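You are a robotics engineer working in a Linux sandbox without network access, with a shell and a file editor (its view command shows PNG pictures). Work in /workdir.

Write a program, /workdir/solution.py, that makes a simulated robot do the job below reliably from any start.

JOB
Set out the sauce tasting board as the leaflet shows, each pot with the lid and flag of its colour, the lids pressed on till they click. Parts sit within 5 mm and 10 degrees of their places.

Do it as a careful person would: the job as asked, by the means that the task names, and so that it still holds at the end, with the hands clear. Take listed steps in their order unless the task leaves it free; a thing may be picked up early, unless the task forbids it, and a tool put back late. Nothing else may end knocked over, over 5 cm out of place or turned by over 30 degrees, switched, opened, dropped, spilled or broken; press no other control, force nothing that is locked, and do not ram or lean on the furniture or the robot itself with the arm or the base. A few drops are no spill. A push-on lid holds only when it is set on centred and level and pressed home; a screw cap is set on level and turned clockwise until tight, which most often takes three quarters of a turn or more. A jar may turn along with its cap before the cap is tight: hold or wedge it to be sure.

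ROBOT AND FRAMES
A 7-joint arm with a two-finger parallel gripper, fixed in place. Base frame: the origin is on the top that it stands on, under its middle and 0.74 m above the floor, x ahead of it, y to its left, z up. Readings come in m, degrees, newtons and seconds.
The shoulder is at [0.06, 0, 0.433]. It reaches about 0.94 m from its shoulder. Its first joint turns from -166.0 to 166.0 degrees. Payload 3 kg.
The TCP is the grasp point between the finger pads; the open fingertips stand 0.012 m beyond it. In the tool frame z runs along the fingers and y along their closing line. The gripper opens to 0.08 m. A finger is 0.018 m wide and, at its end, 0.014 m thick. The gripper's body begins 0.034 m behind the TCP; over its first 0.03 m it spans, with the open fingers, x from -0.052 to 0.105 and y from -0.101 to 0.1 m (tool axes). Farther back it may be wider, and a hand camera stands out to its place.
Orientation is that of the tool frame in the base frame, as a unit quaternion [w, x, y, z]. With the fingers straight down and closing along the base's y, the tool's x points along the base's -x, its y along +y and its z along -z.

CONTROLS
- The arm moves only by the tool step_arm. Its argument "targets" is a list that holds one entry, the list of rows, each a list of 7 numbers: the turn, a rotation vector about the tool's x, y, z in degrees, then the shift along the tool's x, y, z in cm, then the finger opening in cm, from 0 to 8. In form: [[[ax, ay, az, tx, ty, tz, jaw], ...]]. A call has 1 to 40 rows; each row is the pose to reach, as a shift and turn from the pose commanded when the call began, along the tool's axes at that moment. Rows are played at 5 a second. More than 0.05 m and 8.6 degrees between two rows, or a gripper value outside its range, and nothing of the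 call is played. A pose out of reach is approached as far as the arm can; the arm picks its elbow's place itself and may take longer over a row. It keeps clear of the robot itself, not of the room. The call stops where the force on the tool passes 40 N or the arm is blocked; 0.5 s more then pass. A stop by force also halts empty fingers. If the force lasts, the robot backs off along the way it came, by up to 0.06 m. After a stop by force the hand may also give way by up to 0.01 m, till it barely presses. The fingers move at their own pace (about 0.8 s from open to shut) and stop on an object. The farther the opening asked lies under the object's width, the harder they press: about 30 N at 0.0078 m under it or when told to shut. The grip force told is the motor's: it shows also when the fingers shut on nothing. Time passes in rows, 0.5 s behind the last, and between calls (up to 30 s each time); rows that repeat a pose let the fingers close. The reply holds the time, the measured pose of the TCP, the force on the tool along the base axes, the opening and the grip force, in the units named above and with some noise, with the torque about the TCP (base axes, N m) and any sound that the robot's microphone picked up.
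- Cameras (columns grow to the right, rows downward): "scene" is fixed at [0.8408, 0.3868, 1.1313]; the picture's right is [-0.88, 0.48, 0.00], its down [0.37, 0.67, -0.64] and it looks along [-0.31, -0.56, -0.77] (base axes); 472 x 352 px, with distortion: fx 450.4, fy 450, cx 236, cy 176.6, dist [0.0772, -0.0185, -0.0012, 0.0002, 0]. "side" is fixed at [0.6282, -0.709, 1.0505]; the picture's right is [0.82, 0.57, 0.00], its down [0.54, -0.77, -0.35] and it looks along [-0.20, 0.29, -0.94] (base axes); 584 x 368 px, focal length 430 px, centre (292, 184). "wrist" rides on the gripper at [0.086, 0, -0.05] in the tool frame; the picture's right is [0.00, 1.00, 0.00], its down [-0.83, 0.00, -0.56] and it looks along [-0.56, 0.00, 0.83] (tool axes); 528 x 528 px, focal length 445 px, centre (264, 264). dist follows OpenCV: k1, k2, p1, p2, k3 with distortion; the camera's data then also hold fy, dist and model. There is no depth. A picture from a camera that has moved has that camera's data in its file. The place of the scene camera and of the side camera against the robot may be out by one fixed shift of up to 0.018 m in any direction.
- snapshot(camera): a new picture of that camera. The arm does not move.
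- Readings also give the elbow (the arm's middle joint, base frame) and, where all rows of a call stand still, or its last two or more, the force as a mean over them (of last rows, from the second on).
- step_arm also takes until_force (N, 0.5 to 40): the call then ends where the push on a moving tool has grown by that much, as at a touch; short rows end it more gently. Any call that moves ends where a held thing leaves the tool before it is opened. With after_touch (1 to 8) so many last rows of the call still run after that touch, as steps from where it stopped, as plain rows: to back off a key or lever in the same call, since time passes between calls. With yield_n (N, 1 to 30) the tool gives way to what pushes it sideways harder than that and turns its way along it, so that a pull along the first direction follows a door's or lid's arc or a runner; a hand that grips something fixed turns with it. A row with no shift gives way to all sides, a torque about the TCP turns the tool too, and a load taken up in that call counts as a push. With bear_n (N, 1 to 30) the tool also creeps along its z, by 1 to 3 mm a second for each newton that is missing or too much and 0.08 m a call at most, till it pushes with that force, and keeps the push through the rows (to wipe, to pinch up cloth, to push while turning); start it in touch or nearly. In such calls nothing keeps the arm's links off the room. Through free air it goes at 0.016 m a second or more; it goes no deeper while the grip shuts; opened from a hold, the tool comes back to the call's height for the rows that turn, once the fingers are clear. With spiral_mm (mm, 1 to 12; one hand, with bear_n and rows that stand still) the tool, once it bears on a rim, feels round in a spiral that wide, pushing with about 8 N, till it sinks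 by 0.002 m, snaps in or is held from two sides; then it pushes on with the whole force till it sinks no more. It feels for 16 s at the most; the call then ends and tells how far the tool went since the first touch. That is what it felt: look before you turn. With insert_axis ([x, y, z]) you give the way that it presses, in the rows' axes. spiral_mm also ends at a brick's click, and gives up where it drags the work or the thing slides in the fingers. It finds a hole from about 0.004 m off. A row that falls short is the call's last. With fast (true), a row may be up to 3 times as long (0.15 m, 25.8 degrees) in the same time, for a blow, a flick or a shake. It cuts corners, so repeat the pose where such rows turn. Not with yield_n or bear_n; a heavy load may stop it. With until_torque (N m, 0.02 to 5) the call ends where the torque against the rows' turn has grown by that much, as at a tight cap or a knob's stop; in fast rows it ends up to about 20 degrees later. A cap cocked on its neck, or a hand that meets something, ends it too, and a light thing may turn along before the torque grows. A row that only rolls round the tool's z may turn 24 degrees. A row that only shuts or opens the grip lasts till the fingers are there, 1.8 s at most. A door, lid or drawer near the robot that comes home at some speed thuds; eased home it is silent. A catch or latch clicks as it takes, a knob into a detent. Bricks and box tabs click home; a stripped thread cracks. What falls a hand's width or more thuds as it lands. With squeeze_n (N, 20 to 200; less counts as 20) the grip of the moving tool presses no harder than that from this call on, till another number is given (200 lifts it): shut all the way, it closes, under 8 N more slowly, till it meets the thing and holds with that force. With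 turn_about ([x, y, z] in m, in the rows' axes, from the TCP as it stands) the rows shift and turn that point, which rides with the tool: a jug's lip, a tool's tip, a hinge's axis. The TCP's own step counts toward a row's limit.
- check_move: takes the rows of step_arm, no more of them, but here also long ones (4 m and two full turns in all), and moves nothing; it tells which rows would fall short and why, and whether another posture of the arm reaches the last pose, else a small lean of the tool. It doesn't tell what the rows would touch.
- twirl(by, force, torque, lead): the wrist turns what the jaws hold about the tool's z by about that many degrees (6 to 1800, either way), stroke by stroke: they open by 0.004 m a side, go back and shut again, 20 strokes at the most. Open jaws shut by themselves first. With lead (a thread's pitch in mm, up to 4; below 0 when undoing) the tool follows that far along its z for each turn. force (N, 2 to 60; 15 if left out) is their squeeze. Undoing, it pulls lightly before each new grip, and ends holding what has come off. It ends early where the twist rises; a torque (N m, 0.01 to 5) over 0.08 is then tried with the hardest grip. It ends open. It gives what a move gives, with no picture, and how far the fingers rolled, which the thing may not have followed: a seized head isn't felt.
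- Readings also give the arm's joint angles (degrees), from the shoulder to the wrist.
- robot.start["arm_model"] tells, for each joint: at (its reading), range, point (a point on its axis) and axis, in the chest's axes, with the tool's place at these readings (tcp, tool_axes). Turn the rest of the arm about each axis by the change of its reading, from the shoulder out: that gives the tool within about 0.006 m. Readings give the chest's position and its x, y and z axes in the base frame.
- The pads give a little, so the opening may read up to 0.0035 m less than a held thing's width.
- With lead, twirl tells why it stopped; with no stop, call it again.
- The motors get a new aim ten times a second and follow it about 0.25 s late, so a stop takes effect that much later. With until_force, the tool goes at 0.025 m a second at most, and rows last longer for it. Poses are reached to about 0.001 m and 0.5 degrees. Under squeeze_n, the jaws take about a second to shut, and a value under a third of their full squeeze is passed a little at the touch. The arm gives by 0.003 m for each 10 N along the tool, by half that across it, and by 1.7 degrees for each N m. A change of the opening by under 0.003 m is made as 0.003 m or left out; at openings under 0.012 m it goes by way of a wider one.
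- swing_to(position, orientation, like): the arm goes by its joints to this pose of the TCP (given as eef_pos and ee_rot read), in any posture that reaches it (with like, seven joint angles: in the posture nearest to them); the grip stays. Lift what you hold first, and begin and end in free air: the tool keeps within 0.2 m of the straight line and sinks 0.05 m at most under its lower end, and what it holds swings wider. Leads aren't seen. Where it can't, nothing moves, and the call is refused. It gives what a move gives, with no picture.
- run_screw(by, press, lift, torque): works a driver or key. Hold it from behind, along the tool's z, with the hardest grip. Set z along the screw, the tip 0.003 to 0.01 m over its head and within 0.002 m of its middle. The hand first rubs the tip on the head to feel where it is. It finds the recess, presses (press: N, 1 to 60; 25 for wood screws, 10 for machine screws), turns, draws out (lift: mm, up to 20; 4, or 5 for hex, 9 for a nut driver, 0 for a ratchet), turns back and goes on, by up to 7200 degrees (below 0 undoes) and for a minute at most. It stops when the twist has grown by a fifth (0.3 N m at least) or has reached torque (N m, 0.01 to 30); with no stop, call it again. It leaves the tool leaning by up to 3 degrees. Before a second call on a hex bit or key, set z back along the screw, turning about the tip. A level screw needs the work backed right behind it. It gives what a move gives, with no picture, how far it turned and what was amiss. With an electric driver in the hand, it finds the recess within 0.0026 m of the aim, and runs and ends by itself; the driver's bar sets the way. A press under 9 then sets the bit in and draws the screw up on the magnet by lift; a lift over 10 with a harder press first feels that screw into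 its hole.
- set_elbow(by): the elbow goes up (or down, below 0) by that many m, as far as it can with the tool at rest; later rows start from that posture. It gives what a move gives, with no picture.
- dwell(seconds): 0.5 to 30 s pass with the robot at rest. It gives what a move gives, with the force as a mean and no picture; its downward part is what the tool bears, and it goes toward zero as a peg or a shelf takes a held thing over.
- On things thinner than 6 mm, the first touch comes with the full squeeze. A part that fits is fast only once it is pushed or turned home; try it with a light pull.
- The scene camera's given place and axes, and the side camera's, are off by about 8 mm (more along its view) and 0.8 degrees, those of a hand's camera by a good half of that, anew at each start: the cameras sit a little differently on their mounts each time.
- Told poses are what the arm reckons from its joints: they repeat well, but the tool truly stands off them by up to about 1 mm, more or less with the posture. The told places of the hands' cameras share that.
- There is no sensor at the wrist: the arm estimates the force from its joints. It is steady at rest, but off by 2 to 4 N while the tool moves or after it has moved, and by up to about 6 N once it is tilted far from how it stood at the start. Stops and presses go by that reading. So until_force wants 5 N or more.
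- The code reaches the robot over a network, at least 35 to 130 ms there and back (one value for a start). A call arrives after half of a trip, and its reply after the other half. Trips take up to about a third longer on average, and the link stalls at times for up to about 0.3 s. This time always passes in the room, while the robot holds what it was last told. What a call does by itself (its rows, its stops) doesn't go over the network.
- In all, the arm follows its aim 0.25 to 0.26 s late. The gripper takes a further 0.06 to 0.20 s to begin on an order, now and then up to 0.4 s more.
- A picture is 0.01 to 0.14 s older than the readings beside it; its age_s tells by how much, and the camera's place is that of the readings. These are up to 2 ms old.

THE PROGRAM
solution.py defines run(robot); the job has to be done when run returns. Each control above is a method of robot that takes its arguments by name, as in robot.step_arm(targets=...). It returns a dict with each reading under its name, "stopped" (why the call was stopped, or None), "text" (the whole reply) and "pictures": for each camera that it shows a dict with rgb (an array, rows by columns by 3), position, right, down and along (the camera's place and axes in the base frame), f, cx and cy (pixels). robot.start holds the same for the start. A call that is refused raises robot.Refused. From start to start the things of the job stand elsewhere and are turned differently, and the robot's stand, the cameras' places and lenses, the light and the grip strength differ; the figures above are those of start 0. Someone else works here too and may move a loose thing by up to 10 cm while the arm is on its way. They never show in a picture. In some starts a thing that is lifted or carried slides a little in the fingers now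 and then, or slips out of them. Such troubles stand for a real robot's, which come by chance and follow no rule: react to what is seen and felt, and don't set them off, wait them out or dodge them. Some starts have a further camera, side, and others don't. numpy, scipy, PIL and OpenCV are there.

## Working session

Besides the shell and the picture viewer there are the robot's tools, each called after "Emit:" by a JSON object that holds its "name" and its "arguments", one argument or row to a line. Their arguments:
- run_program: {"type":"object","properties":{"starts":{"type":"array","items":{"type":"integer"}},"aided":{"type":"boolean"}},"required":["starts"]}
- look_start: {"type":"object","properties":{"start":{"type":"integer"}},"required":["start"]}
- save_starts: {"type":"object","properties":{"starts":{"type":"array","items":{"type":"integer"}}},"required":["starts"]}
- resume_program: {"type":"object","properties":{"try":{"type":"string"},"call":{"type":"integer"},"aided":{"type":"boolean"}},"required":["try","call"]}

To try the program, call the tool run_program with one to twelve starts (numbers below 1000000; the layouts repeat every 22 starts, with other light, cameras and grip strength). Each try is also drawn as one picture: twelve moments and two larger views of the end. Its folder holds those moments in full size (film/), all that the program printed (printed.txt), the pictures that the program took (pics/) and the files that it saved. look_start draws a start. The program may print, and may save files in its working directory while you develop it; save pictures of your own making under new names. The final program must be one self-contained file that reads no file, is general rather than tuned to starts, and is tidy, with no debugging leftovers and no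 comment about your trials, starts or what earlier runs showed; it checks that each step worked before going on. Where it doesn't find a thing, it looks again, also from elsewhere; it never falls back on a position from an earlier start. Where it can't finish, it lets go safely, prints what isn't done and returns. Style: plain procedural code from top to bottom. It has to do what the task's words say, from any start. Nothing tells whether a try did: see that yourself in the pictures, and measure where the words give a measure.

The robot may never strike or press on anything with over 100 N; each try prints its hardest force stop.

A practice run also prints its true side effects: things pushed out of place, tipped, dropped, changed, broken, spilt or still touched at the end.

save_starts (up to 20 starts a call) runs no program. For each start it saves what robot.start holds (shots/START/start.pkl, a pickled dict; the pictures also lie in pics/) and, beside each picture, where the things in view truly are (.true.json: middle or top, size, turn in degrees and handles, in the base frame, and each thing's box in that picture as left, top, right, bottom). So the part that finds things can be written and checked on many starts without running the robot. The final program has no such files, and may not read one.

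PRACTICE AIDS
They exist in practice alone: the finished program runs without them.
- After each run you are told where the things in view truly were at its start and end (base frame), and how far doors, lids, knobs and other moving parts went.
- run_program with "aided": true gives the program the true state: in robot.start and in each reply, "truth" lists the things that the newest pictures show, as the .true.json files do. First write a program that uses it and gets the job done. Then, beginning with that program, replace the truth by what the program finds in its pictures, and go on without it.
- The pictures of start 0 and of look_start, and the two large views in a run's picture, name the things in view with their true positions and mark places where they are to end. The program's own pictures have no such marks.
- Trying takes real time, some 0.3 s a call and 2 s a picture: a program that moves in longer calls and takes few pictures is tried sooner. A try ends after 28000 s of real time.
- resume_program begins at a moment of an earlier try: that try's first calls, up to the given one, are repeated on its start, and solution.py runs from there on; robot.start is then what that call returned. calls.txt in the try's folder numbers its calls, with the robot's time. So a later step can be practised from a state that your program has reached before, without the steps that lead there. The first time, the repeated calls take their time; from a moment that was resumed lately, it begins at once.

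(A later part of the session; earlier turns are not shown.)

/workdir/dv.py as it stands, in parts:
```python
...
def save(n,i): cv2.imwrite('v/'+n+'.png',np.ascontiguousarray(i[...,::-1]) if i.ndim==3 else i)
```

```bash
cd /workdir && cat src/g_job.py
```

```text
# ---------------------------------------------------------------- picking and putting

# Newtons with which each kind of part is gripped, and pushed home.
SQUEEZE = {"pot": 30, "lid": 40, "cup": 30, "flag": 40, "handle": 60}
PUSH = {"pot": 10, "lid": 27, "cup": 10, "flag": 12, "handle": 14}
# Fingers shut only this far under a lid's width let it pivot between them.
PINCH = 0.0023
# Where the tries at a place aim, in strides along the tool's x and y.
ASIDE = ((0, 0), (0, 0), (1, 0), (-1, 0), (0, 1), (0, -1), (2, 0), (-2, 0), (1, 1), (-1, -1), (1, -1), (-1, 1), (0, 2), (0, -2))


def let_go(opening):
    """Opens the fingers where they are and draws them back."""
    S.held, S.aim = None, S.tool
    set_jaw(opening)
    move(S.aim @ shift(z=-0.06 if postures([S.aim @ shift(z=-0.06)])[1][0] < np.inf else -0.03), 0.015)


def reach_for(plan):
    """Brings the open hand before the part, in a posture from which the arm can carry it all the way."""
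    grasp, put, S.jaw = plan.part.pose @ plan.grip, plan.target @ plan.grip, plan.way.opening
    before = grasp @ shift(z=-0.06)
    if travel(before) and can_follow([grasp, *across(raised(grasp, 0.16), raised(put, 0.16)), put]):
        return True
    swing(before)
    return travel(before)


def way_off(part):
    """Rows that lift the held part. From the table's front edge they bring it in over the mat, low if there is room."""
    inward = 0.13 - apply(inv(S.station), heart(part.kind, part.pose))[0]
    points, solids = np.vstack([hand(S.width), apply(inv(S.grip), FILLING[part.kind])]), obstacles()[2:]
    low = shift(z=max(0.005, MAT_TOP + 0.005 - apply(part.pose, FILLING[part.kind])[:, 2].min())) @ S.aim

    def slid(*steps):
        return [low] + [shift(*S.station[:3, :3] @ step) @ low for step in steps]

    def clear(path, room):
        return gaps(swept(points, in_rows(path, 0.012)), solids).min() > room

    def rows(path):
        return [row for start, end in zip([S.aim] + path, path) if apart(start, end) > 0
                for row in in_rows([start, end], min(0.025, 0.004 + apart(start, end) / 6)) + [end]]

    if part.kind in ROUND and inward < -0.065:
        first = next((x for x in np.arange(inward, 0, 0.005) if clear(slid((x, 0, 0)), 0.005)), 0)
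        detours = product(np.arange(-12, 13) * 0.02, np.arange(0, 0.13, 0.012))
        for y, z in sorted(detours, key=lambda detour: (detour[1] + 0.01) * (abs(detour[0]) + 0.2)):
            for x in np.linspace(first, 0.004, 4):
                path = slid((x, 0, 0), (x, 0, z), (x, y, z), (inward, y, z), (inward, y, max(z, 0.035)))
                if clear(path[-2:], 0.012) and clear(path[1:], 0.004) and postures(path)[1].max() < 4 and can_follow(path):
                    return rows(path)
    return rows([shift(z=0.04) @ S.aim])


def pick(plan):
    """Takes the part up. False if it was not there or did not stay firmly in the fingers."""
    part = plan.part
    if not reach_for(plan) or not confirm(part) or plan.put is (insert if part.upside_down else turn_over):
        return False
    grasp = part.pose @ plan.grip
    if not feel([grasp @ shift(z=-0.04), shift(z=0.003 * plan.way.flat) @ grasp], 0.005, 9, 0.004):
        lose(part)
        let_go(plan.way.opening)
        return False
    if plan.way.flat:
        move(shift(z=-0.009) @ S.aim, 0.001, until_force=5)
    set_jaw(plan.way.width - PINCH if plan.put is turn_over else 0, squeeze_n=SQUEEZE[part.kind])
    if not plan.way.width / 2 < S.reply["width"] < plan.way.width + 0.007:
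        lose(part)
        return False
    S.held, S.width = part, S.reply["width"]
    S.grip = plan.grip @ shift(*(inv(grasp) @ S.tool)[:3, 3] * [1, 0, 1])
    play(way_off(part))
    if S.held and part.kind in ROUND and S.reply["width"] < S.width - 0.0015 and S.aim[2, 3] < grasp[2, 3] + 0.06:
        feel([shift(z=-0.06) @ S.aim], 0.005, 6, 0.04)
        lose(part)
    return S.held is part


def follow_board(pose):
    """Notes the board's pose, if it was seen; what is set out on it goes along."""
    if pose is not None:
        for part in list(filter(in_place, S.parts)):
            part.pose = pose @ inv(S.board) @ part.pose
        S.board = pose
    return pose is not None


def find_board_again():
    """Looks for a board that has been moved, first from above, then closely. True if it was found."""
    before = S.board
    follow_board(spot_board(before[:3, 3], rotvec(before)[2] + np.arange(-60, 61))[1])
    return follow_board(see_board(views_around(S.board[:3, 3]), S.board)) or not follow_board(before)


def line_up():
    """Fits the held part and the board to a new picture, and tells for each whether it showed."""
    view = snap()
    return see_held(view), follow_board(see_board([view], S.board @ S.held.place))


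def stepped_aside(steps):
    """The move of the held part by so many strides. A handle held by one leg takes the first with its other leg alone."""
    strides = unit(S.tool[:2, :2].T).T * {"pot": 0.002, "cup": 0.002, "handle": 0.0013}.get(S.held.kind, 0.0007)
    if held_by_leg():
        leg = S.tool[:2, 3]
        return shift(*leg + strides[:, 0] * steps[1]) @ turn(z=1.8 * steps[0]) @ shift(*-leg)
    return shift(*strides @ steps)


def insert(plan):
    """Lines the held part up with its place by eye and lowers it in. True once it has sunk all the way.

    Where it lands on the rim it tries again: a lid or flag by feeling round, the others a little aside.
    """
    part, place = plan.part, inv(S.board) @ plan.target
    depth = POT_RIM - LID_SEAT if part.kind == "lid" else BOARD_TOP - WELL_FLOOR
    hover = 0.007 if part.kind in ROUND else 0.02 if (plan.target @ plan.grip)[2, 0] > -0.4 else 0.03

    def over(height):
        return shift(z=depth + height) @ S.board @ place @ S.grip

    def sunk():
        return over(0)[2, 3] - S.tool[2, 3]

    if not travel(over(0.03)) or not (line_up()[1] or find_board_again() and S.held and travel(over(0.03))):
        return False
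    S.clicked = False
    for attempt, steps in enumerate(ASIDE):
        if feel([over(hover)], 0.005, 8, 0.003) and S.held:
            if not all(line_up()) and attempt > 1:
                return False
            aside = stepped_aside(steps)
            feel([aside @ over(0.005), aside @ over(-depth - 0.008)], 0.002, 6, depth + 0.011)
            S.dbg = _log('peck', round(sunk() * 1000, 1))
            if S.held and sunk() < 0.004 and attempt > 1 and part.kind in ("lid", "flag"):
                play([S.aim] * 3, bear_n=10, spiral_mm=3.5, insert_axis=(-S.aim[2, :3]).tolist())
                S.aim = S.tool
                S.dbg = _log('spiral', round(sunk() * 1000, 1))
            if sunk() > depth + 0.0065:
                return False
            if S.held and sunk() > 0.004 and (part.kind == "lid" or sunk() < depth - 0.001):
                move(shift(z=sunk() - depth - 0.0005 * PUSH[part.kind]) @ S.aim, 0.002, until_force=PUSH[part.kind])
                S.dbg = _log('push', round(sunk() * 1000, 1))
        part.pressed = part.pressed or S.clicked
        if not S.held or S.clicked or sunk() > 0.8 * depth:
            return S.held is part
        if sunk() < -0.002 or part.kind == "flag" and abs(sunk()) > 0.0015:
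            correct_height(sunk())
    return False


def press_lid(lid):
    """Presses with shut fingers on the middle of a lid that lies on its pot."""
    way = SimpleNamespace(pose=shift(z=0.028) @ DOWN, opening=0, fine=False, flat=False)
    for _, _, spin in holds(lid, lid.pose, [way]):
        S.jaw, S.clicked = 0, False
        if travel(lid.pose @ spin @ way.pose @ shift(z=-0.03)):
            feel([S.aim @ shift(z=0.055)], 0.003, PUSH["lid"] + 3, 0.025)
            lid.pressed = S.clicked
            let_go(0.015)
            confirm(lid)


def set_down(plan):
    """Lowers the held part until it touches. True if it is still held then."""
    if not travel(shift(z=0.03) @ plan.target @ S.grip):
        return False
    if not plan.way.blind:
        see_held(snap())
    feel([shift(z=height) @ plan.target @ S.grip for height in (0.015, -0.035)], 0.003, 6, 0.04)
    return S.held is plan.part


def turn_over(plan):
    """Stands the held lid on its edge and lowers it on to its other side. True if it is still held then."""
    path = [plan.target @ pose for pose in tipping(plan.way)]
    if (travel(shift(z=0.03) @ path[0]) and feel([shift(z=0.008) @ path[0], path[0]], 0.002, 6, 0.006)
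            and play(in_rows([S.aim] + path[1:], 0.002))):
        feel([shift(z=-0.02) @ S.aim], 0.002, 5, 0.02)
    return S.held is plan.part


def put_aside():
    """Stands the held part on a free spot of the mat and lets go of it."""
    part = S.held
    way = SimpleNamespace(pose=S.grip, opening=S.width + 0.013, cost=0, blind=0, fine=False, flat=False)
    plan = cheapest(plan_transfer(part, [(0, way, np.eye(4))], shift(*spot)) for spot in free_spots(part))
    move(shift(z=0.03) @ S.aim, 0.01)
    if S.held and not (plan and set_down(plan)) and S.held:
        feel([shift(z=-S.aim[2, 3]) @ S.aim], 0.005, 6, 0.07)
    lose(part)
    let_go(S.reply["width"] + 0.013)


def carry_out(plan):
    """Moves the part as planned and checks it. Grips that failed are noted, so that others are preferred next time."""
    part, tools = plan.part, [plan.part.pose @ plan.grip, plan.target @ plan.grip]
    if pick(plan) and plan.put(plan):
        believe(part, S.board @ part.place if plan.put is insert else plan.target)
        let_go(plan.way.opening)
        if confirm(part) and plan.put is insert and not in_place(part):
            lose(part)
        if in_place(part) and not done(part):
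            press_lid(part)
    elif S.held:
        S.failed += tools
        part.misfits += 1
        put_aside()
    else:
        S.failed += tools[:1]
        if S.jaw < plan.way.width:
            let_go(S.reply["width"] + 0.013)


# ---------------------------------------------------------------- the job

def find_station():
    """Finds the board, then from several sides the camera's true seat, the leaflet and the parts."""
    fixed = [picture for name, picture in S.robot.start["pictures"].items() if name != "wrist"]
    aims = [picture["position"] - picture["along"] * picture["position"][2] / picture["along"][2] for picture in fixed]
    for centre in aims + [apply(turn(z=bearing), [0.45, 0, 0]) for bearing in (-60, -20, 20, 60)]:
        match, pose = spot_board(centre, range(0, 360, 2))
        if match > 0.45:
            S.board = S.station = pose
            views = survey_views()
            if calibrate(views):
                S.station = shift(z=-S.board[2, 3]) @ S.board
                S.grey = mat_grey(views)
                S.beside = [solid(S.station, *TRAY), solid(S.station, *TRAY_FOOD), leaflet_solid(views)]
                find_parts(views)
                return True
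            S.lens = LENS
    return False


def look_over(views):
    """Brings the board's pose and those of the parts up to date with the pictures."""
    if views:
        follow_board(see_board(views, S.board))
        find_parts(views)


def follow_hints(part):
    for hint in part.hints:
        if part.pose is None:
            look_over(views_around(hint))


def search(part):
    """Looks where the part may be, then all over the mat, then at the table's ends, and closely at what each hints at."""
    follow_hints(part)
    for take_views in (survey_views, outer_views):
        if part.pose is None:
            look_over(take_views())
            follow_hints(part)


def done(part):
    return in_place(part) and (part.kind != "lid" or part.pressed)


def do_step(kind):
    """Sets out all parts of a kind, the easiest first. True if all of them are done."""
    parts = [part for part in S.parts if part.kind == kind]
    for _ in range(10 + len(parts)):
        for part in parts:
            search(part)
        todo = [part for part in parts if part.pose is not None and not done(part) and part.misfits < 5
                and (kind != "lid" or in_place(partner(part, "pot")))]
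        plan = (cheapest(plan_move(part, False) for part in todo) or cheapest(plan_move(part, True) for part in todo)
                or next(filter(None, map(plan_swap, todo)), None) or cheapest(map(plan_clearing, todo)))
        if not plan:
            break
        carry_out(plan)
    return all(map(done, parts))


def set_out():
    """Takes the steps in their order, each only after the one before, then looks everything over and mends what is amiss."""
    for part in S.parts:
        search(part)
    for _ in range(3):
        all(map(do_step, ("pot", "lid", "flag", "cup", "handle")))
        look_over(survey_views())
        if all(map(done, S.parts)):
            return


def run(robot):
    S.robot, S.parts, S.held, S.jaw, S.clicked, S.failed = robot, kit(), None, 0.08, False, []
    S.lens, S.board, S.station, S.beside = LENS, np.eye(4), np.eye(4), []
    take_reading(robot.start)
    S.aim, rest = S.tool, raised(S.tool, 0.4)
    try:
        move(rest, 0.04)
        if find_station():
            set_out()
            travel(rest)
        else:
            print("The board was not found.")
    except robot.Refused as refusal:
        print(f"A move was refused: {refusal}")
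        if S.held:
            put_aside()
    left = [f"{part.colour} {part.kind}" for part in S.parts if not done(part)]
    print("Not done: " + ", ".join(left) if left else "The board is set out.")
```

```bash
cd /workdir && ls runs/032_start414/ && ls runs/032_start414/film | head -20 && sed -n 540,560p runs/032_start414/log.txt | cut -c1-170; cat src/b_motion.py
```

```text
calls.txt
film
film.png
log.txt
pics
printed.txt
snaps.pkl
solution.py
00_0s.png
01_82s.png
02_184s.png
03_297s.png
04_579s.png
05_907s.png
06_1372s.png
07_1693s.png
08_2388s.png
09_2956s.png
10_3828s.png
11_4114s.png
 869.4 #411  . fit red_flag 1 0.17 at [217 327 62] tilt 3 err [-0.3 0.7 0.3] ttilt 4
 869.4 #411  . fit green_flag 1 0.18 at [219 398 63] tilt 0 err [0.1 0.3 0.7] ttilt 0
 869.4 #411  . fit black_handle- 1 -0.55 at [173 357 -6] tilt 3 err [-76.8 27.0 -68.4] ttilt 132
 869.4 #411  . fit black_handle- 1 -0.54 at [232 283 50] tilt 1 err [-18.3 -46.6 -12.1] ttilt 132
 869.4 #411  . fit black_handle- 1 -0.50 at [230 357 61] tilt 2 err [-19.6 27.1 -1.4] ttilt 132
 869.4 #411  . fit black_handle- 1 -0.30 at [120 210 75] tilt 2 err [-130.2 -119.6 12.8] ttilt 132
 869.4 #411  . fit black_handle- 1 -0.55 at [157 139 38] tilt 6 err [-93.4 -191.2 -24.5] ttilt 132
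 869.4 #411  . fit black_handle- 1 -0.55 at [361 421 3] tilt 2 err [136.4 -24.8 -55.2] ttilt 0
 869.4 #411  . fit black_handle- 1 -0.51 at [168 555 58] tilt 3 err [-57.0 108.8 0.3] ttilt 0
 869.4 #411  . fit black_handle+ 1 0.20 at [225 447 57] tilt 2 err [-0.1 0.9 -0.6] ttilt 0
 869.4 #411  . fit black_handle- 894 -0.23 at [135 329 50] tilt 176 err [-114.7 -1.4 -11.7] ttilt 132
 869.4 #411  . fit black_handle- 894 -0.55 at [244 331 65] tilt 143 err [-6.2 0.7 2.7] ttilt 132
 869.4 #411  . fit black_handle- 894 -0.23 at [233 328 80] tilt 92 err [-16.6 -2.3 17.9] ttilt 132
 869.4 #411  . fit black_handle- 894 -0.46 at [126 278 69] tilt 38 err [-123.6 -52.1 6.9] ttilt 132
 869.4 #411  . fit black_handle- 894 -0.55 at [162 186 54] tilt 95 err [-88.2 -143.5 -7.6] ttilt 132
 869.4 #411  . fit black_handle- 894 -0.42 at [353 364 53] tilt 143 err [102.5 33.7 -9.1] ttilt 132
 869.4 #411 find_parts 3 lost: ['black_handle-']
 904.2 #413  . step_ 31  [355.4 -245.8 305.8] F [-1 2 1] w79.9 q [-17 -15 -23 154 -13 45 -144] !STOP stopped in row 18: the force on the tool passed its limit at 40 N (th
 904.2 #413 !travel failed
 905.6 #416  . step_ 21  [348.4 -247.0 304.5] F [0 2 1] w79.9 q [-18 -16 -21 155 -17 46 -138] !STOP stopped in row 3: the force on the tool passed its limit at 41 N (the 
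 905.6 #416 !travel failed
# ---------------------------------------------------------------- moving

def take_reading(reply):
    """Notes the tool's pose, a click, and whether the held part has left the fingers."""
    w, x, y, z = reply["ee_rot"]
    S.reply = reply
    S.tool = shift(*reply["eef_pos"])
    S.tool[:3, :3] = Rotation.from_quat([x, y, z, w]).as_matrix()
    S.clicked = S.clicked or bool(re.search(r"heard.*(snap|click)", reply["text"]))
    if S.held and ("left the tool" in reply["text"] or reply["width"] < S.width / 2):
        print(f"The {S.held.colour} {S.held.kind} slipped out of the fingers.")
        lose(S.held)


def lose(part):
    """Notes that the part is not where it was believed to be, but likely somewhere under the hand."""
    S.held, part.pose, part.hints = None, None, [S.tool[:3, 3] * [1, 1, 0] + BOARD_TOP * UP]


def rows_for(poses):
    """Poses as rows from the present aim, their turns running on past half a turn."""
    rows, before = [], np.zeros(3)
    for step in inv(S.aim) @ poses:
        short = rotvec(step)
        before = min(short, short - 360 * unit(short), key=lambda angles: norm(angles - before))
        rows.append([*before.tolist(), *(step[:3, 3] * 100).tolist(), float(S.jaw * 100)])
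    return [rows]


def play(poses, **options):
    """Runs the tool through the poses, one a row. False if it was stopped or fell short."""
    while poses:
        count = 1
        while count < min(40, len(poses)) and norm(rotvec(inv(S.aim) @ poses[count])) < 165:
            count += 1
        take_reading(S.robot.step_arm(targets=rows_for(poses[:count]), **options))
        if S.reply["stopped"] or "out of reach" in S.reply["text"]:
            S.aim = S.tool
            return False
        S.aim, poses = poses[count - 1], poses[count:]
    return True


def in_rows(corners, pace):
    """Cuts a path into rows of at most pace metres and 8 degrees, eased at both ends."""
    sizes = [max(apart(a, b) / pace, norm(rotvec(inv(a) @ b)) / 8, 1e-6) for a, b in zip(corners, corners[1:])]
    marks = np.r_[0, np.cumsum(sizes)]
    speeds = np.r_[0.5, np.ones(int(marks[-1])), 0.5]
    rows = []
    for along in np.cumsum(speeds) / speeds.sum() * marks[-1]:
        k = min(np.searchsorted(marks, along) - 1, len(sizes) - 1)
        rows.append(blend(corners[k], corners[k + 1], (along - marks[k]) / sizes[k]))
    return rows


def move(goal, pace=0.02, **options):
    return play(in_rows([S.aim, goal], pace) + [goal], **options)


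def feel(path, pace, force, slack):
    """Follows the path until a touch. The force reading is rough, so a stop more than slack from its end is tried again."""
    held = S.held
    play(in_rows([S.aim] + path, pace) + path[-1:], until_force=force)
    if apart(S.tool, path[-1]) > slack and S.held is held:
        left = [pose for pose in path if pose[2, 3] < S.tool[2, 3]][:-1] + path[-1:]
        play(in_rows([S.aim] + left, pace) + path[-1:], until_force=force)
    return apart(S.tool, path[-1]) <= slack


def set_jaw(opening, **options):
    S.jaw = min(opening, 0.08)
    if not play([S.aim] * 7, **options):
        play([S.aim] * 7, **options)


# ---------------------------------------------------------------- keeping clear

def solid(frame, x0, x1, y0, y1, z0, z1, rounding=0.0):
    """A box whose upright edges may be rounded, up to a cylinder."""
    pose = frame @ shift((x0 + x1) / 2, (y0 + y1) / 2, (z0 + z1) / 2)
    return SimpleNamespace(inverse=inv(pose), half=np.array([x1 - x0, y1 - y0, z1 - z0]) / 2, rounding=rounding)


def drum(frame, radius, z0, z1):
    return solid(frame, -radius, radius, -radius, radius, z0, z1, radius)


def distance(points, body):
    """From each point to the solid; below zero inside it."""
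    x, y, z = (np.abs(apply(body.inverse, points)) - body.half + [body.rounding, body.rounding, 0]).T
    side = np.hypot(np.maximum(x, 0), np.maximum(y, 0)) + np.minimum(np.maximum(x, y), 0) - body.rounding
    return np.maximum(side, z)


def gaps(points, solids):
    """The least distance to each solid; exact only for the near ones."""
    rough = [distance(points[::13], body).min() for body in solids]
    return np.array([gap if gap > 0.06 else distance(points, body).min() for gap, body in zip(rough, solids)])


def part_solids(kind, pose):
    if kind == "flag":
        return [solid(pose, -0.002, 0.002, -0.018, 0.018, 0.055, 0.08), solid(pose, -0.002, 0.002, -0.005, 0.005, 0, 0.055)]
    if kind == "handle":
        return [drum(pose @ BAR, 0.007, -0.052, 0.052), *(drum(pose @ shift(x), 0.004, 0, 0.06) for x in (-0.04, 0.04))]
    drums = {"pot": [(0.0225, 0, 0.02), (0.0255, 0.02, 0.042)], "lid": [(0.029, 0, 0.012)],
             "cup": [(0.021, 0, 0.091), (0.023, 0.03, 0.06)]}
    return [drum(pose, *size) for size in drums[kind]]


def supports():
    """What parts can rest on: table, mat, board, the racks of flags and handles."""
    return [solid(S.station, -2, 2, -2, 2, -1, 0), solid(S.station, *MAT, -1, MAT_TOP),
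            solid(S.board, -0.08, 0.08, -0.17, 0.17, -1, BOARD_TOP),
            solid(S.station, *FLAG_RACK), solid(S.station, *HANDLE_RACK)]


def surroundings():
    """The robot's stand, foot and post, and once they are found, the tray and the leaflet."""
    return [solid(np.eye(4), *STAND), drum(shift(0.05), 0.085, 0.1, 0.5), drum(shift(-0.18, 0.17), 0.06, 0, 1.5)] + S.beside


def obstacles(but=None):
    parts = [part for part in S.parts if part.pose is not None and part is not but and part is not S.held]
    return supports() + surroundings() + [body for part in parts for body in part_solids(part.kind, part.pose)]


def skin(*limits, step=0.01):
    """Points on the faces of a box."""
    points = grid(*limits, step)
    return points[((points == points.min(0)) | (points == points.max(0))).any(1)]


PALM = np.vstack([skin(-0.022, 0.022, -0.1, 0.1, -0.034, -0.034), skin(-0.029, 0.029, -0.103, 0.103, -0.11, -0.045),
                  skin(-0.053, -0.03, -0.02, 0.02, -0.08, -0.038), skin(0.03, 0.106, -0.016, 0.016, -0.075, -0.034),
                  cone(0.085, 0.095, -0.11, -0.15), cone(0.06, 0.06, -0.2, -0.28)])
FINGER = np.vstack([grid(-0.009 - slant / 8, 0.009 + slant / 8, slant / 2, 0.014 + slant, z, z, 0.005)
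                    for z in np.linspace(-0.032, 0.012, 10) for slant in [np.interp(z, [-0.03, -0.008], [0.014, 0])]])


def fingers(opening):
    return [(FINGER + [0, opening / 2, 0]) * [1, side, 1] for side in (1, -1)]


def hand(opening):
    return np.vstack([PALM, *fingers(opening)])


def swept(points, poses):
    return np.vstack([apply(pose, points) for pose in poses])


def within_reach(pose):
    """The pose, moved out or in until the wrist is neither too near to the shoulder nor too far from it."""
    along = pose[:3, 2]
    flange = pose[:3, 3] - 0.207 * along - SHOULDER
    outward = unit(flange * [1, 1, 0])
    wrist = flange - 0.088 * unit(outward - outward @ along * along)
    folded, leant_back, far = np.sqrt(np.maximum(np.array([0.235, 0.393, 0.705]) ** 2 - (wrist[2] - [0, 0.325, 0]) ** 2, 0))
    return shift(*outward * (np.clip(wrist @ outward, max(folded, leant_back - 0.03), far) - wrist @ outward)) @ pose


def raised(pose, height):
    """The pose drawn back and up to at least that height."""
    way = unit(UP - pose[:3, 2])
    return within_reach(shift(*way * max(0, height - pose[2, 3]) / way[2]) @ pose)


def polar(pose, last_joint):
    """A tool pose as bearing, radius and height from the shoulder, two leans, and the roll nearest to the last joint's."""
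    x, y, z = pose[:3, 3] - SHOULDER
    bearing = bearing_of([x, y])
    leant = turn(z=-bearing) @ pose @ DOWN
    roll = last_joint + (180 - rotvec(stood_up(leant))[2] - last_joint) % 360 - 180
    return np.r_[bearing, np.hypot(x, y), z, rotvec(leant @ inv(stood_up(leant)))[:2], roll]


def across(first, last):
    """Poses that lead round the shoulder from one to the other, rolling the way that the last joint can."""
    ends = polar(first, S.reply["joint angles"][6]), polar(last, postures([last])[0][0, 6])
    count = 2 + int(np.abs((ends[1] - ends[0]) / [2, 0.02, 0.02, 6, 6, 12]).max())
    return [within_reach(shift(*SHOULDER) @ turn(z=bearing) @ shift(radius, 0, z) @ turn(*leans) @ turn(z=-roll) @ DOWN)
            for bearing, radius, z, *leans, roll in np.linspace(*ends, count)]


def way_up(pose, height, points, solids):
    """Poses that lead from this one up to the height: straight up, or slanting where the arm or the room call for it."""
    rises = np.linspace(0, height - pose[2, 3], 5)[1:]
    outward = unit((pose[:3, 3] - SHOULDER) * [1, 1, 0])
    ways = (UP, 3 * UP - pose[:3, 2], UP - pose[:3, 2], 5 * UP + outward, 2 * UP + outward)
    paths = [[shift(*way / way[2] * rise) @ pose for rise in rises] for way in ways]
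    paths.append([raised(pose, pose[2, 3] + rise) for rise in rises])
    strains = np.minimum(postures(np.vstack(paths))[1], 100).reshape(len(paths), -1).mean(1)
    room = [min(gaps(swept(points, path), solids).min(), 0.008) for path in paths]
    return paths[np.argmax(room - 0.0005 * strains - 0.0002 * np.arange(len(paths)))]


def route(goal):
    """Up, across and down, at the first height that clears everything."""
    points, solids, lowest = hand(max(S.jaw, S.reply["width"])), obstacles(), 0.14
    if S.held:
        points = np.vstack([points, apply(inv(S.grip), FILLING[S.held.kind])])
        lowest = 0.19 * any(part.pose is None for part in S.parts)
    best = (-np.inf, None)
    for height in max(lowest, S.aim[2, 3], goal[2, 3]) + np.arange(0, 0.21, 0.015):
        up, down = (way_up(pose, height, points, solids) for pose in (S.aim, goal))
        path = up + across(up[-1], down[-1]) + down[::-1]
        room = gaps(swept(points, path[3:-3]), solids).min()
        best = max(best, (room - 0.02 * height, path), key=first_item)
        if room > 0.016:
            break
    return best[1] + [goal]


def can_follow(path):
    return "fall short" not in S.robot.check_move(targets=rows_for(path[:-3:1 + len(path) // 30] + path[-3:]))["text"]


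def swing(goal):
    """Goes by the joints, high over the table, into an easy posture over the goal, or else over where the tool is."""
    play(in_rows([S.aim] + route(raised(S.aim, 0.3)), 0.04))
    for over in (raised(goal, 0.3), raised(S.aim, 0.35)):
        x, y, z, w = Rotation.from_matrix(over[:3, :3]).as_quat().tolist()
        joints, strain = postures([over])
        try:
            take_reading(S.robot.swing_to(position=over[:3, 3].tolist(), orientation=[w, x, y, z],
                                          **({"like": joints[0].tolist()} if strain[0] < np.inf else {})))
        except S.robot.Refused:
            continue
        S.aim = S.tool
        return


def travel(goal):
    """Takes the tool to a pose in free air, anew where the arm could not follow. True if it got there with what it held."""
    held = S.held
    for _ in range(3):
        S.aim = S.tool
        path = route(goal)
        _, lean, upper_roll, _, lower_roll, _, _ = S.reply["joint angles"]
        twisted = not held and (abs(upper_roll) > (20 if lean < -20 else 45) or abs(lower_roll) > 110)
        if twisted or not can_follow(path):
            swing(goal)
            path = route(goal)
        play(in_rows([S.aim] + path, 0.03 if held else 0.045) + [goal])
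        if S.held is not held or not re.search("robot's body|out of reach", S.reply["text"]):
            break
    return apart(S.tool, goal) < 0.01 and S.held is held
```

```bash
cd /workdir && grep -n "def outer_views" -B45 -A32 solution.py
```

```text
1034-    try_from(pose)
1035-    for swings in ([0], range(-24, 25, 3)):
1036-        moved = [shift(*ray * depth) @ pivot @ turn(y=swung) @ turn(x=roll) @ inv(pivot) @ pose
1037-                 for depth in np.arange(-0.009, 0.01, 0.0015) for swung in swings
1038-                 for roll in (range(-12, 13, 2) if rolls and abs(swung) < 7 else [0])]
1039-        for start in rough_poses(part, [view], [pose] if held_by_leg() else moved, slides, 0.001, 2):
1040-            try_from(start)
1041-    merit, match, fitted = max(fits, key=first_item)
1042-    if merit > 0.3:
1043-        S.grip = inv(fitted) @ tool
1044-        if part.kind == "flag" and abs(S.grip[0, 1]) > 0.7 and tilt(pose) < 20:
1045-            correct_height(pose[2, 3] - fitted[2, 3])
1046-    return match > LEAST_FIT[part.kind] - 0.2
1047-
1048-
1049-def correct_height(rise):
1050-    """Moves the held part's believed foot up along the line of sight, the one way that a picture hardly tells."""
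1051-    pose = S.tool @ inv(S.grip)
1052-    sight = unit((S.tool @ S.lens)[:3, 3] - pose[:3, 3])
1053-    S.grip = inv(shift(*(sight / sight[2] if sight[2] > 0.5 else UP) * rise) @ pose) @ S.tool
1054-
1055-
1056-def in_place(part):
1057-    if part.pose is None:
1058-        return False
1059-    off = inv(S.board @ part.place) @ part.pose
1060-    twist = 0 if part.kind in ROUND else np.degrees(np.arcsin(min(1, abs(off[1, 0]))))
1061-    middle = UP * FILLING[part.kind][:, 2].max() / 2
1062-    return norm((apply(off, middle) - middle) * [1, 1, 0.75]) < 0.0045 and max(tilt(off), twist) < 9
1063-
1064-
1065-def survey_views():
1066-    """Pictures of the whole mat and the table around it, from three sides."""
1067-    views, heading = [], rotvec(S.station)[2]
1068-    for side, slant, stops in ((-100, 25, (-0.3, 0, 0.28)), (0, 12, (0.28, 0, -0.3)), (100, 25, (-0.3, 0, 0.28))):
1069-        for y in stops:
1070-            views += look_at(apply(S.station, [0.05, y, 0.02]), heading + side, slant + 8 * (y == 0), 0.48 if y else 0.42)
1071-    return views
1072-
1073-
1074-def views_around(point):
1075-    heading = bearing_of(point)
1076-    return [view for side, slant in ((-100, 25), (0, 15), (100, 25)) for view in look_at(point, heading + side, slant, 0.36)]
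1077-
1078-
1079:def outer_views():
1080-    """Pictures of the table beyond both ends of the mat, where a part may have rolled."""
1081-    return [view for spot in ((-0.33, -0.38, 0.02), (0.1, 0.52, 0.02)) for view in views_around(apply(S.station, spot))]
1082-
1083-
1084-# ---------------------------------------------------------------- choosing a grip
1085-
1086-def grip_sites(kind, fine):
1087-    """Where the fingers can close on a part, and how far the hand may lean there.
1088-
1089-    back: the grasp point stays that far short. thin: the part's axis along which the fingertips have only that much room.
1090-    """
1091-    def site(pivot, width, leans, cost=0.0, back=0.0, thin=None):
1092-        return SimpleNamespace(pivot=pivot, width=width, leans=leans, cost=cost, back=back, thin=thin)
1093-
1094-    further = []
1095-    if kind == "pot":
1096-        usual = [site(shift(z=0.034), 0.051, (0, 135)), site(shift(z=0.043), 0.051, (0, 60), 1)]
1097-        further = [site(shift(z=z), 0.051, (0, 135), 2, 0.006) for z in (0.028, 0.038)]
1098-        further += [site(shift(z=0.016), 0.049, (120, 144), 3)]
1099-    elif kind == "cup":
1100-        usual = [site(shift(z=0.057), 0.046, (0, 70)), site(shift(z=0.047), 0.046, (0, 140), 1, 0.002)]
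1101-        further = [site(shift(z=z), 0.046, (0, 150), 2, 0.006) for z in (0.02, 0.032, 0.047)]
1102-    elif kind == "lid":
1103-        usual = [site(shift(z=0.0073), 0.058, (0, 35), thin=(2, 0.0045))]
1104-        further = [site(shift(z=0.0095), 0.058, (0, 45), 2, thin=(2, 0.0045))]
1105-    elif kind == "flag":
1106-        usual = [site(shift(z=0.069) @ turn(z=90), 0.004, (0, 70))]
1107-        usual += [site(shift(z=0.06), 0.035, (30, 65), 3, thin=(0, 0.001))]
1108-    else:
1109-        legs = [shift(x, 0, 0.032) @ turn(z=90) for x in (-0.04, 0.04)]
1110-        usual = [site(shift(z=0.064) @ turn(x=roll), 0.013, (0, 0)) for roll in range(-48, 49, 6)]
1111-        usual += [site(shift(z=0.064) @ turn(x=roll), 0.013, (1, 25), 2.5, 0.002) for roll in range(-48, 49, 12)]
```

View /workdir/runs/032_start414/film.png

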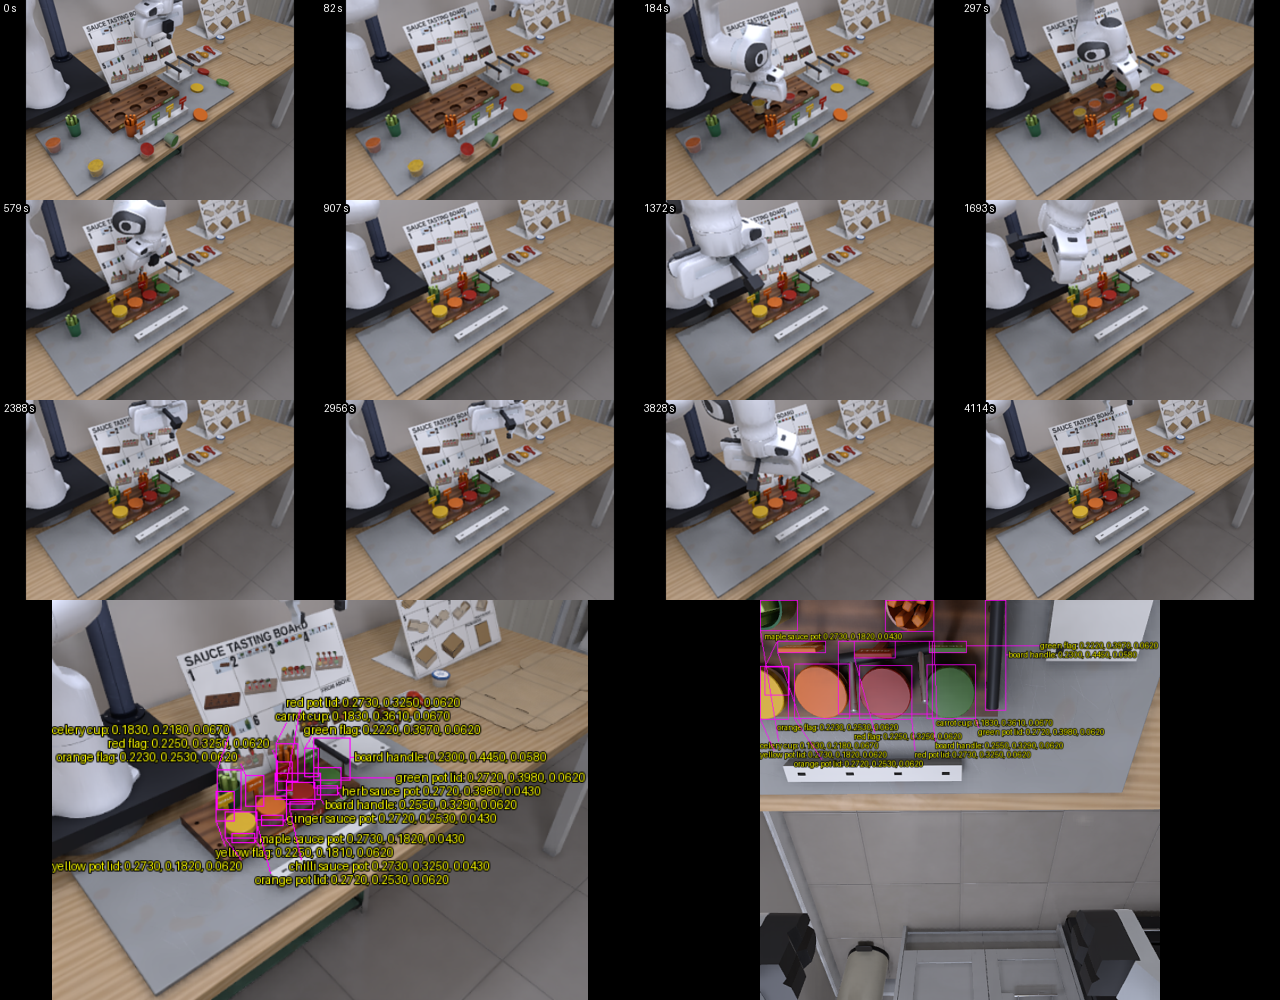

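```bash
cd /workdir && grep -n "def look_at" -A32 solution.py; grep -n '!STOP' runs/032_start414/log.txt | awk '{print $1,$2,$4,$6,$7,$8}' | tail -25
```

```text
492:def look_at(target, heading, slant, away):
493-    """A picture of the target from the nearest direction that the arm can take, in a list; empty if there is none."""
494-    tools, costs = [], []
495-    for swerve in range(-180, 180, 15):
496-        for tip in (0, -10, 10, -20, 20):
497-            tool = turn(z=heading + swerve) @ DOWN @ turn(y=34 - slant - tip)
498-            tools.append(shift(*target - apply(tool @ LENS, UP * away)) @ tool)
499-            costs.append((swerve / 60) ** 2 + (tip / 20) ** 2)
500-    costs, solids = 3 * postures(tools)[1] + costs, obstacles()
501-    S.jaw = S.jaw if S.held else 0.08
502-    for k in np.argsort(costs):
503-        if costs[k] < np.inf and gaps(apply(tools[k], hand(0.08)), solids).min() > 0.04:
504-            travel(tools[k])
505-            return [snap()]
506-    return []
507-
508-
509-def eye(view):
510-    return (view.tool @ S.lens)[:3, 3]
511-
512-
513-def project(view, points):
514-    local = apply(inv(view.tool @ S.lens), points)
515-    return view.centre + view.f * local[..., :2] / np.maximum(local[..., 2:], 1e-2)
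516-
517-
518-def sample(image, pixels):
519-    sheet = pixels.reshape(-1, *pixels.shape[-2:]).astype(np.float32, copy=False)
520-    values = cv2.remap(image, sheet, None, cv2.INTER_LINEAR, borderMode=cv2.BORDER_REPLICATE)
521-    return values.reshape(pixels.shape[:-1] + image.shape[2:])
522-
523-
524-def set_masks(views, hides=lambda view, part: False):
1917:2636.0 #991 step_ [136.9 -215.5 293.3]
1920:2637.1 #992 step_ [136.7 -215.0 293.7]
2104:2898.6 #1070 step_ [354.8 -247.2 315.7]
2106:2900.0 #1073 step_ [348.8 -246.9 315.6]
2108:2901.3 #1076 step_ [342.5 -249.4 314.0]
2303:3152.4 #1168 swing -166.1 286.8] F
2304:3153.5 #1169 step_ [182.9 -166.9 286.0]
2306:3154.8 #1172 step_ [181.9 -167.7 286.0]
2308:3156.1 #1175 step_ [180.3 -168.2 285.3]
2513:3311.8 #1221 step_ [410.0 -236.9 390.6]
2515:3313.3 #1224 step_ [403.5 -238.2 390.4]
2517:3314.6 #1227 step_ [399.7 -239.4 390.9]
2678:3512.2 #1289 swing -137.2 273.5] F
2679:3513.2 #1290 step_ [190.2 -138.2 272.1]
2681:3514.6 #1293 step_ [188.8 -138.8 272.2]
2683:3515.8 #1296 step_ [187.9 -138.7 272.2]
2910:3756.0 #1363 step_ [359.6 -246.8 327.2]
2912:3757.4 #1366 step_ [352.9 -247.3 326.0]
2914:3758.6 #1369 step_ [345.1 -249.9 324.6]
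3061:3960.4 #1426 step_ [341.3 -245.3 293.0]
3063:3961.9 #1429 step_ [334.8 -245.0 292.4]
3065:3963.1 #1432 step_ [326.3 -249.3 291.3]
3086:3994.5 #1435 step_ [319.4 -252.6 290.1]
3088:3996.0 #1438 step_ [309.2 -253.2 289.3]
3090:3997.4 #1441 step_ [301.0 -256.2 288.6]
```

```bash
cd /workdir && ls runs/032_start414/pics | head -5; ls runs/032_start414/pics | grep -E "^41[0-9]|^42[0-9]|^47[0-9]" | grep png | head -20; grep -n "#41[2-9] \|#42[0-9] " runs/032_start414/log.txt | grep -v fit | cut -c1-130 | head -30; sed -n 410,432p runs/032_start414/calls.txt | cut -c1-160
```

```text
000_scene.json
000_scene.png
000_side.json
000_side.png
000_wrist.json
411_wrist.png
414_wrist.png
418_wrist.png
421_wrist.png
424_wrist.png
428_wrist.png
471_wrist.png
474_wrist.png
477_wrist.png
557: 904.2 #413  . step_ 31  [355.4 -245.8 305.8] F [-1 2 1] w79.9 q [-17 -15 -23 154 -13 45 -144] !STOP stopped in row 18: the fo
558: 904.2 #413 !travel failed
559: 905.6 #416  . step_ 21  [348.4 -247.0 304.5] F [0 2 1] w79.9 q [-18 -16 -21 155 -17 46 -138] !STOP stopped in row 3: the forc
560: 905.6 #416 !travel failed
561: 907.0 #419  . step_ 19  [343.5 -248.6 303.5] F [0 2 1] w79.9 q [-19 -16 -21 155 -19 46 -139] !STOP stopped in row 3: the forc
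562: 907.0 #419 !travel failed
563: 907.0 #420 see_board [2.1 -0.8 0.4][-0.0 -0.0 0.1] total [2.3 -0.9 -0.4][0.0 0.2 0.0] 0.78
577: 907.0 #420 find_parts 3 lost: ['black_handle-']
578: 938.1 #422  . step_ 18  [337.8 -251.7 302.4] F [-1 2 1] w79.9 q [-19 -16 -21 156 -21 46 -138] !STOP stopped in row 3: the for
579: 938.1 #422 !travel failed
580: 939.5 #425  . step_ 21  [330.7 -252.3 301.3] F [0 1 2] w79.9 q [-20 -16 -20 156 -24 47 -135] !STOP stopped in row 3: the forc
581: 939.5 #425 !travel failed
582: 940.7 #428  . step_ 21  [323.5 -254.9 301.1] F [0 2 1] w79.9 q [-21 -17 -19 157 -27 47 -134] !STOP stopped in row 2: the forc
583: 940.7 #428 !travel failed
410 869.4 s step_arm
411 869.5 s snapshot
412 899.5 s check_move
413 904.2 s step_arm
414 904.3 s snapshot
415 904.5 s check_move
416 905.6 s step_arm
417 905.7 s snapshot
418 906.0 s check_move
419 907.0 s step_arm
420 907.0 s snapshot
421 937.1 s check_move
422 938.1 s step_arm
423 938.1 s snapshot
424 938.4 s check_move
425 939.5 s step_arm
426 939.5 s snapshot
427 939.8 s check_move
428 940.7 s step_arm
429 940.8 s snapshot
430 941.0 s check_move
431 948.2 s step_arm
432 948.2 s snapshot
```

```bash
cd /workdir && python3 -c "
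from PIL import Image
fs=['000_scene','000_side','414_wrist','428_wrist','471_wrist','477_wrist']
ims=[Image.open(f'runs/032_start414/pics/{f}.png').convert('RGB') for f in fs]
W=Image.new('RGB',(1500,900))
for i,im in enumerate(ims):
    im.thumbnail((500,450)); W.paste(im,((i%3)*500,(i//3)*450))
W.save('v/a.png')
"; cat runs/032_start414/pics/000_scene.json | head -c 400; echo; cat runs/032_start414/pics/000_side.json | head -c 400; grep -n "STAND\|^MAT\|TRAY" solution.py | head
```

```text
{"position": [0.8915, -0.1785, 0.722], "right": [0.6539, 0.7566, 0.0], "down": [0.4896, -0.4231, -0.7624], "along": [-0.5768, 0.4985, -0.6471], "f": 452.8, "cx": 236.0, "cy": 176.6, "fy": 452.4, "dist": [0.0772, -0.0185, -0.0012, 0.0002, 0], "model": "radial", "age_s": 0.017}
{"position": [0.5603, 0.3429, 1.0629], "right": [-0.2792, 0.9602, 0.0], "down": [0.9441, 0.2745, -0.1824], "along": [-0.1751, -0.0509, -0.9832], "f": 505.5, "cx": 292.0, "cy": 184.0, "age_s": 0.035}111:MAT_TOP, WELL_FLOOR, BOARD_TOP, POT_RIM, LID_SEAT = 0.010, 0.022, 0.036, 0.064, 0.056
118:STAND = (-0.3, 0.147, -0.135, 0.228, 0, 0.101)
119:MAT = (-0.105, 0.215, -0.38, 0.38)
122:TRAY = (-0.157, -0.031, 0.41, 0.611, -1, 0.013, 0.015)
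123:TRAY_FOOD = (-0.145, -0.045, 0.43, 0.61, -1, 0.045, 0.018)
344:    return [solid(np.eye(4), *STAND), drum(shift(0.05), 0.085, 0.1, 0.5), drum(shift(-0.18, 0.17), 0.06, 0, 1.5)] + S.beside
1589:                S.beside = [solid(S.station, *TRAY), solid(S.station, *TRAY_FOOD), leaflet_solid(views)]
```

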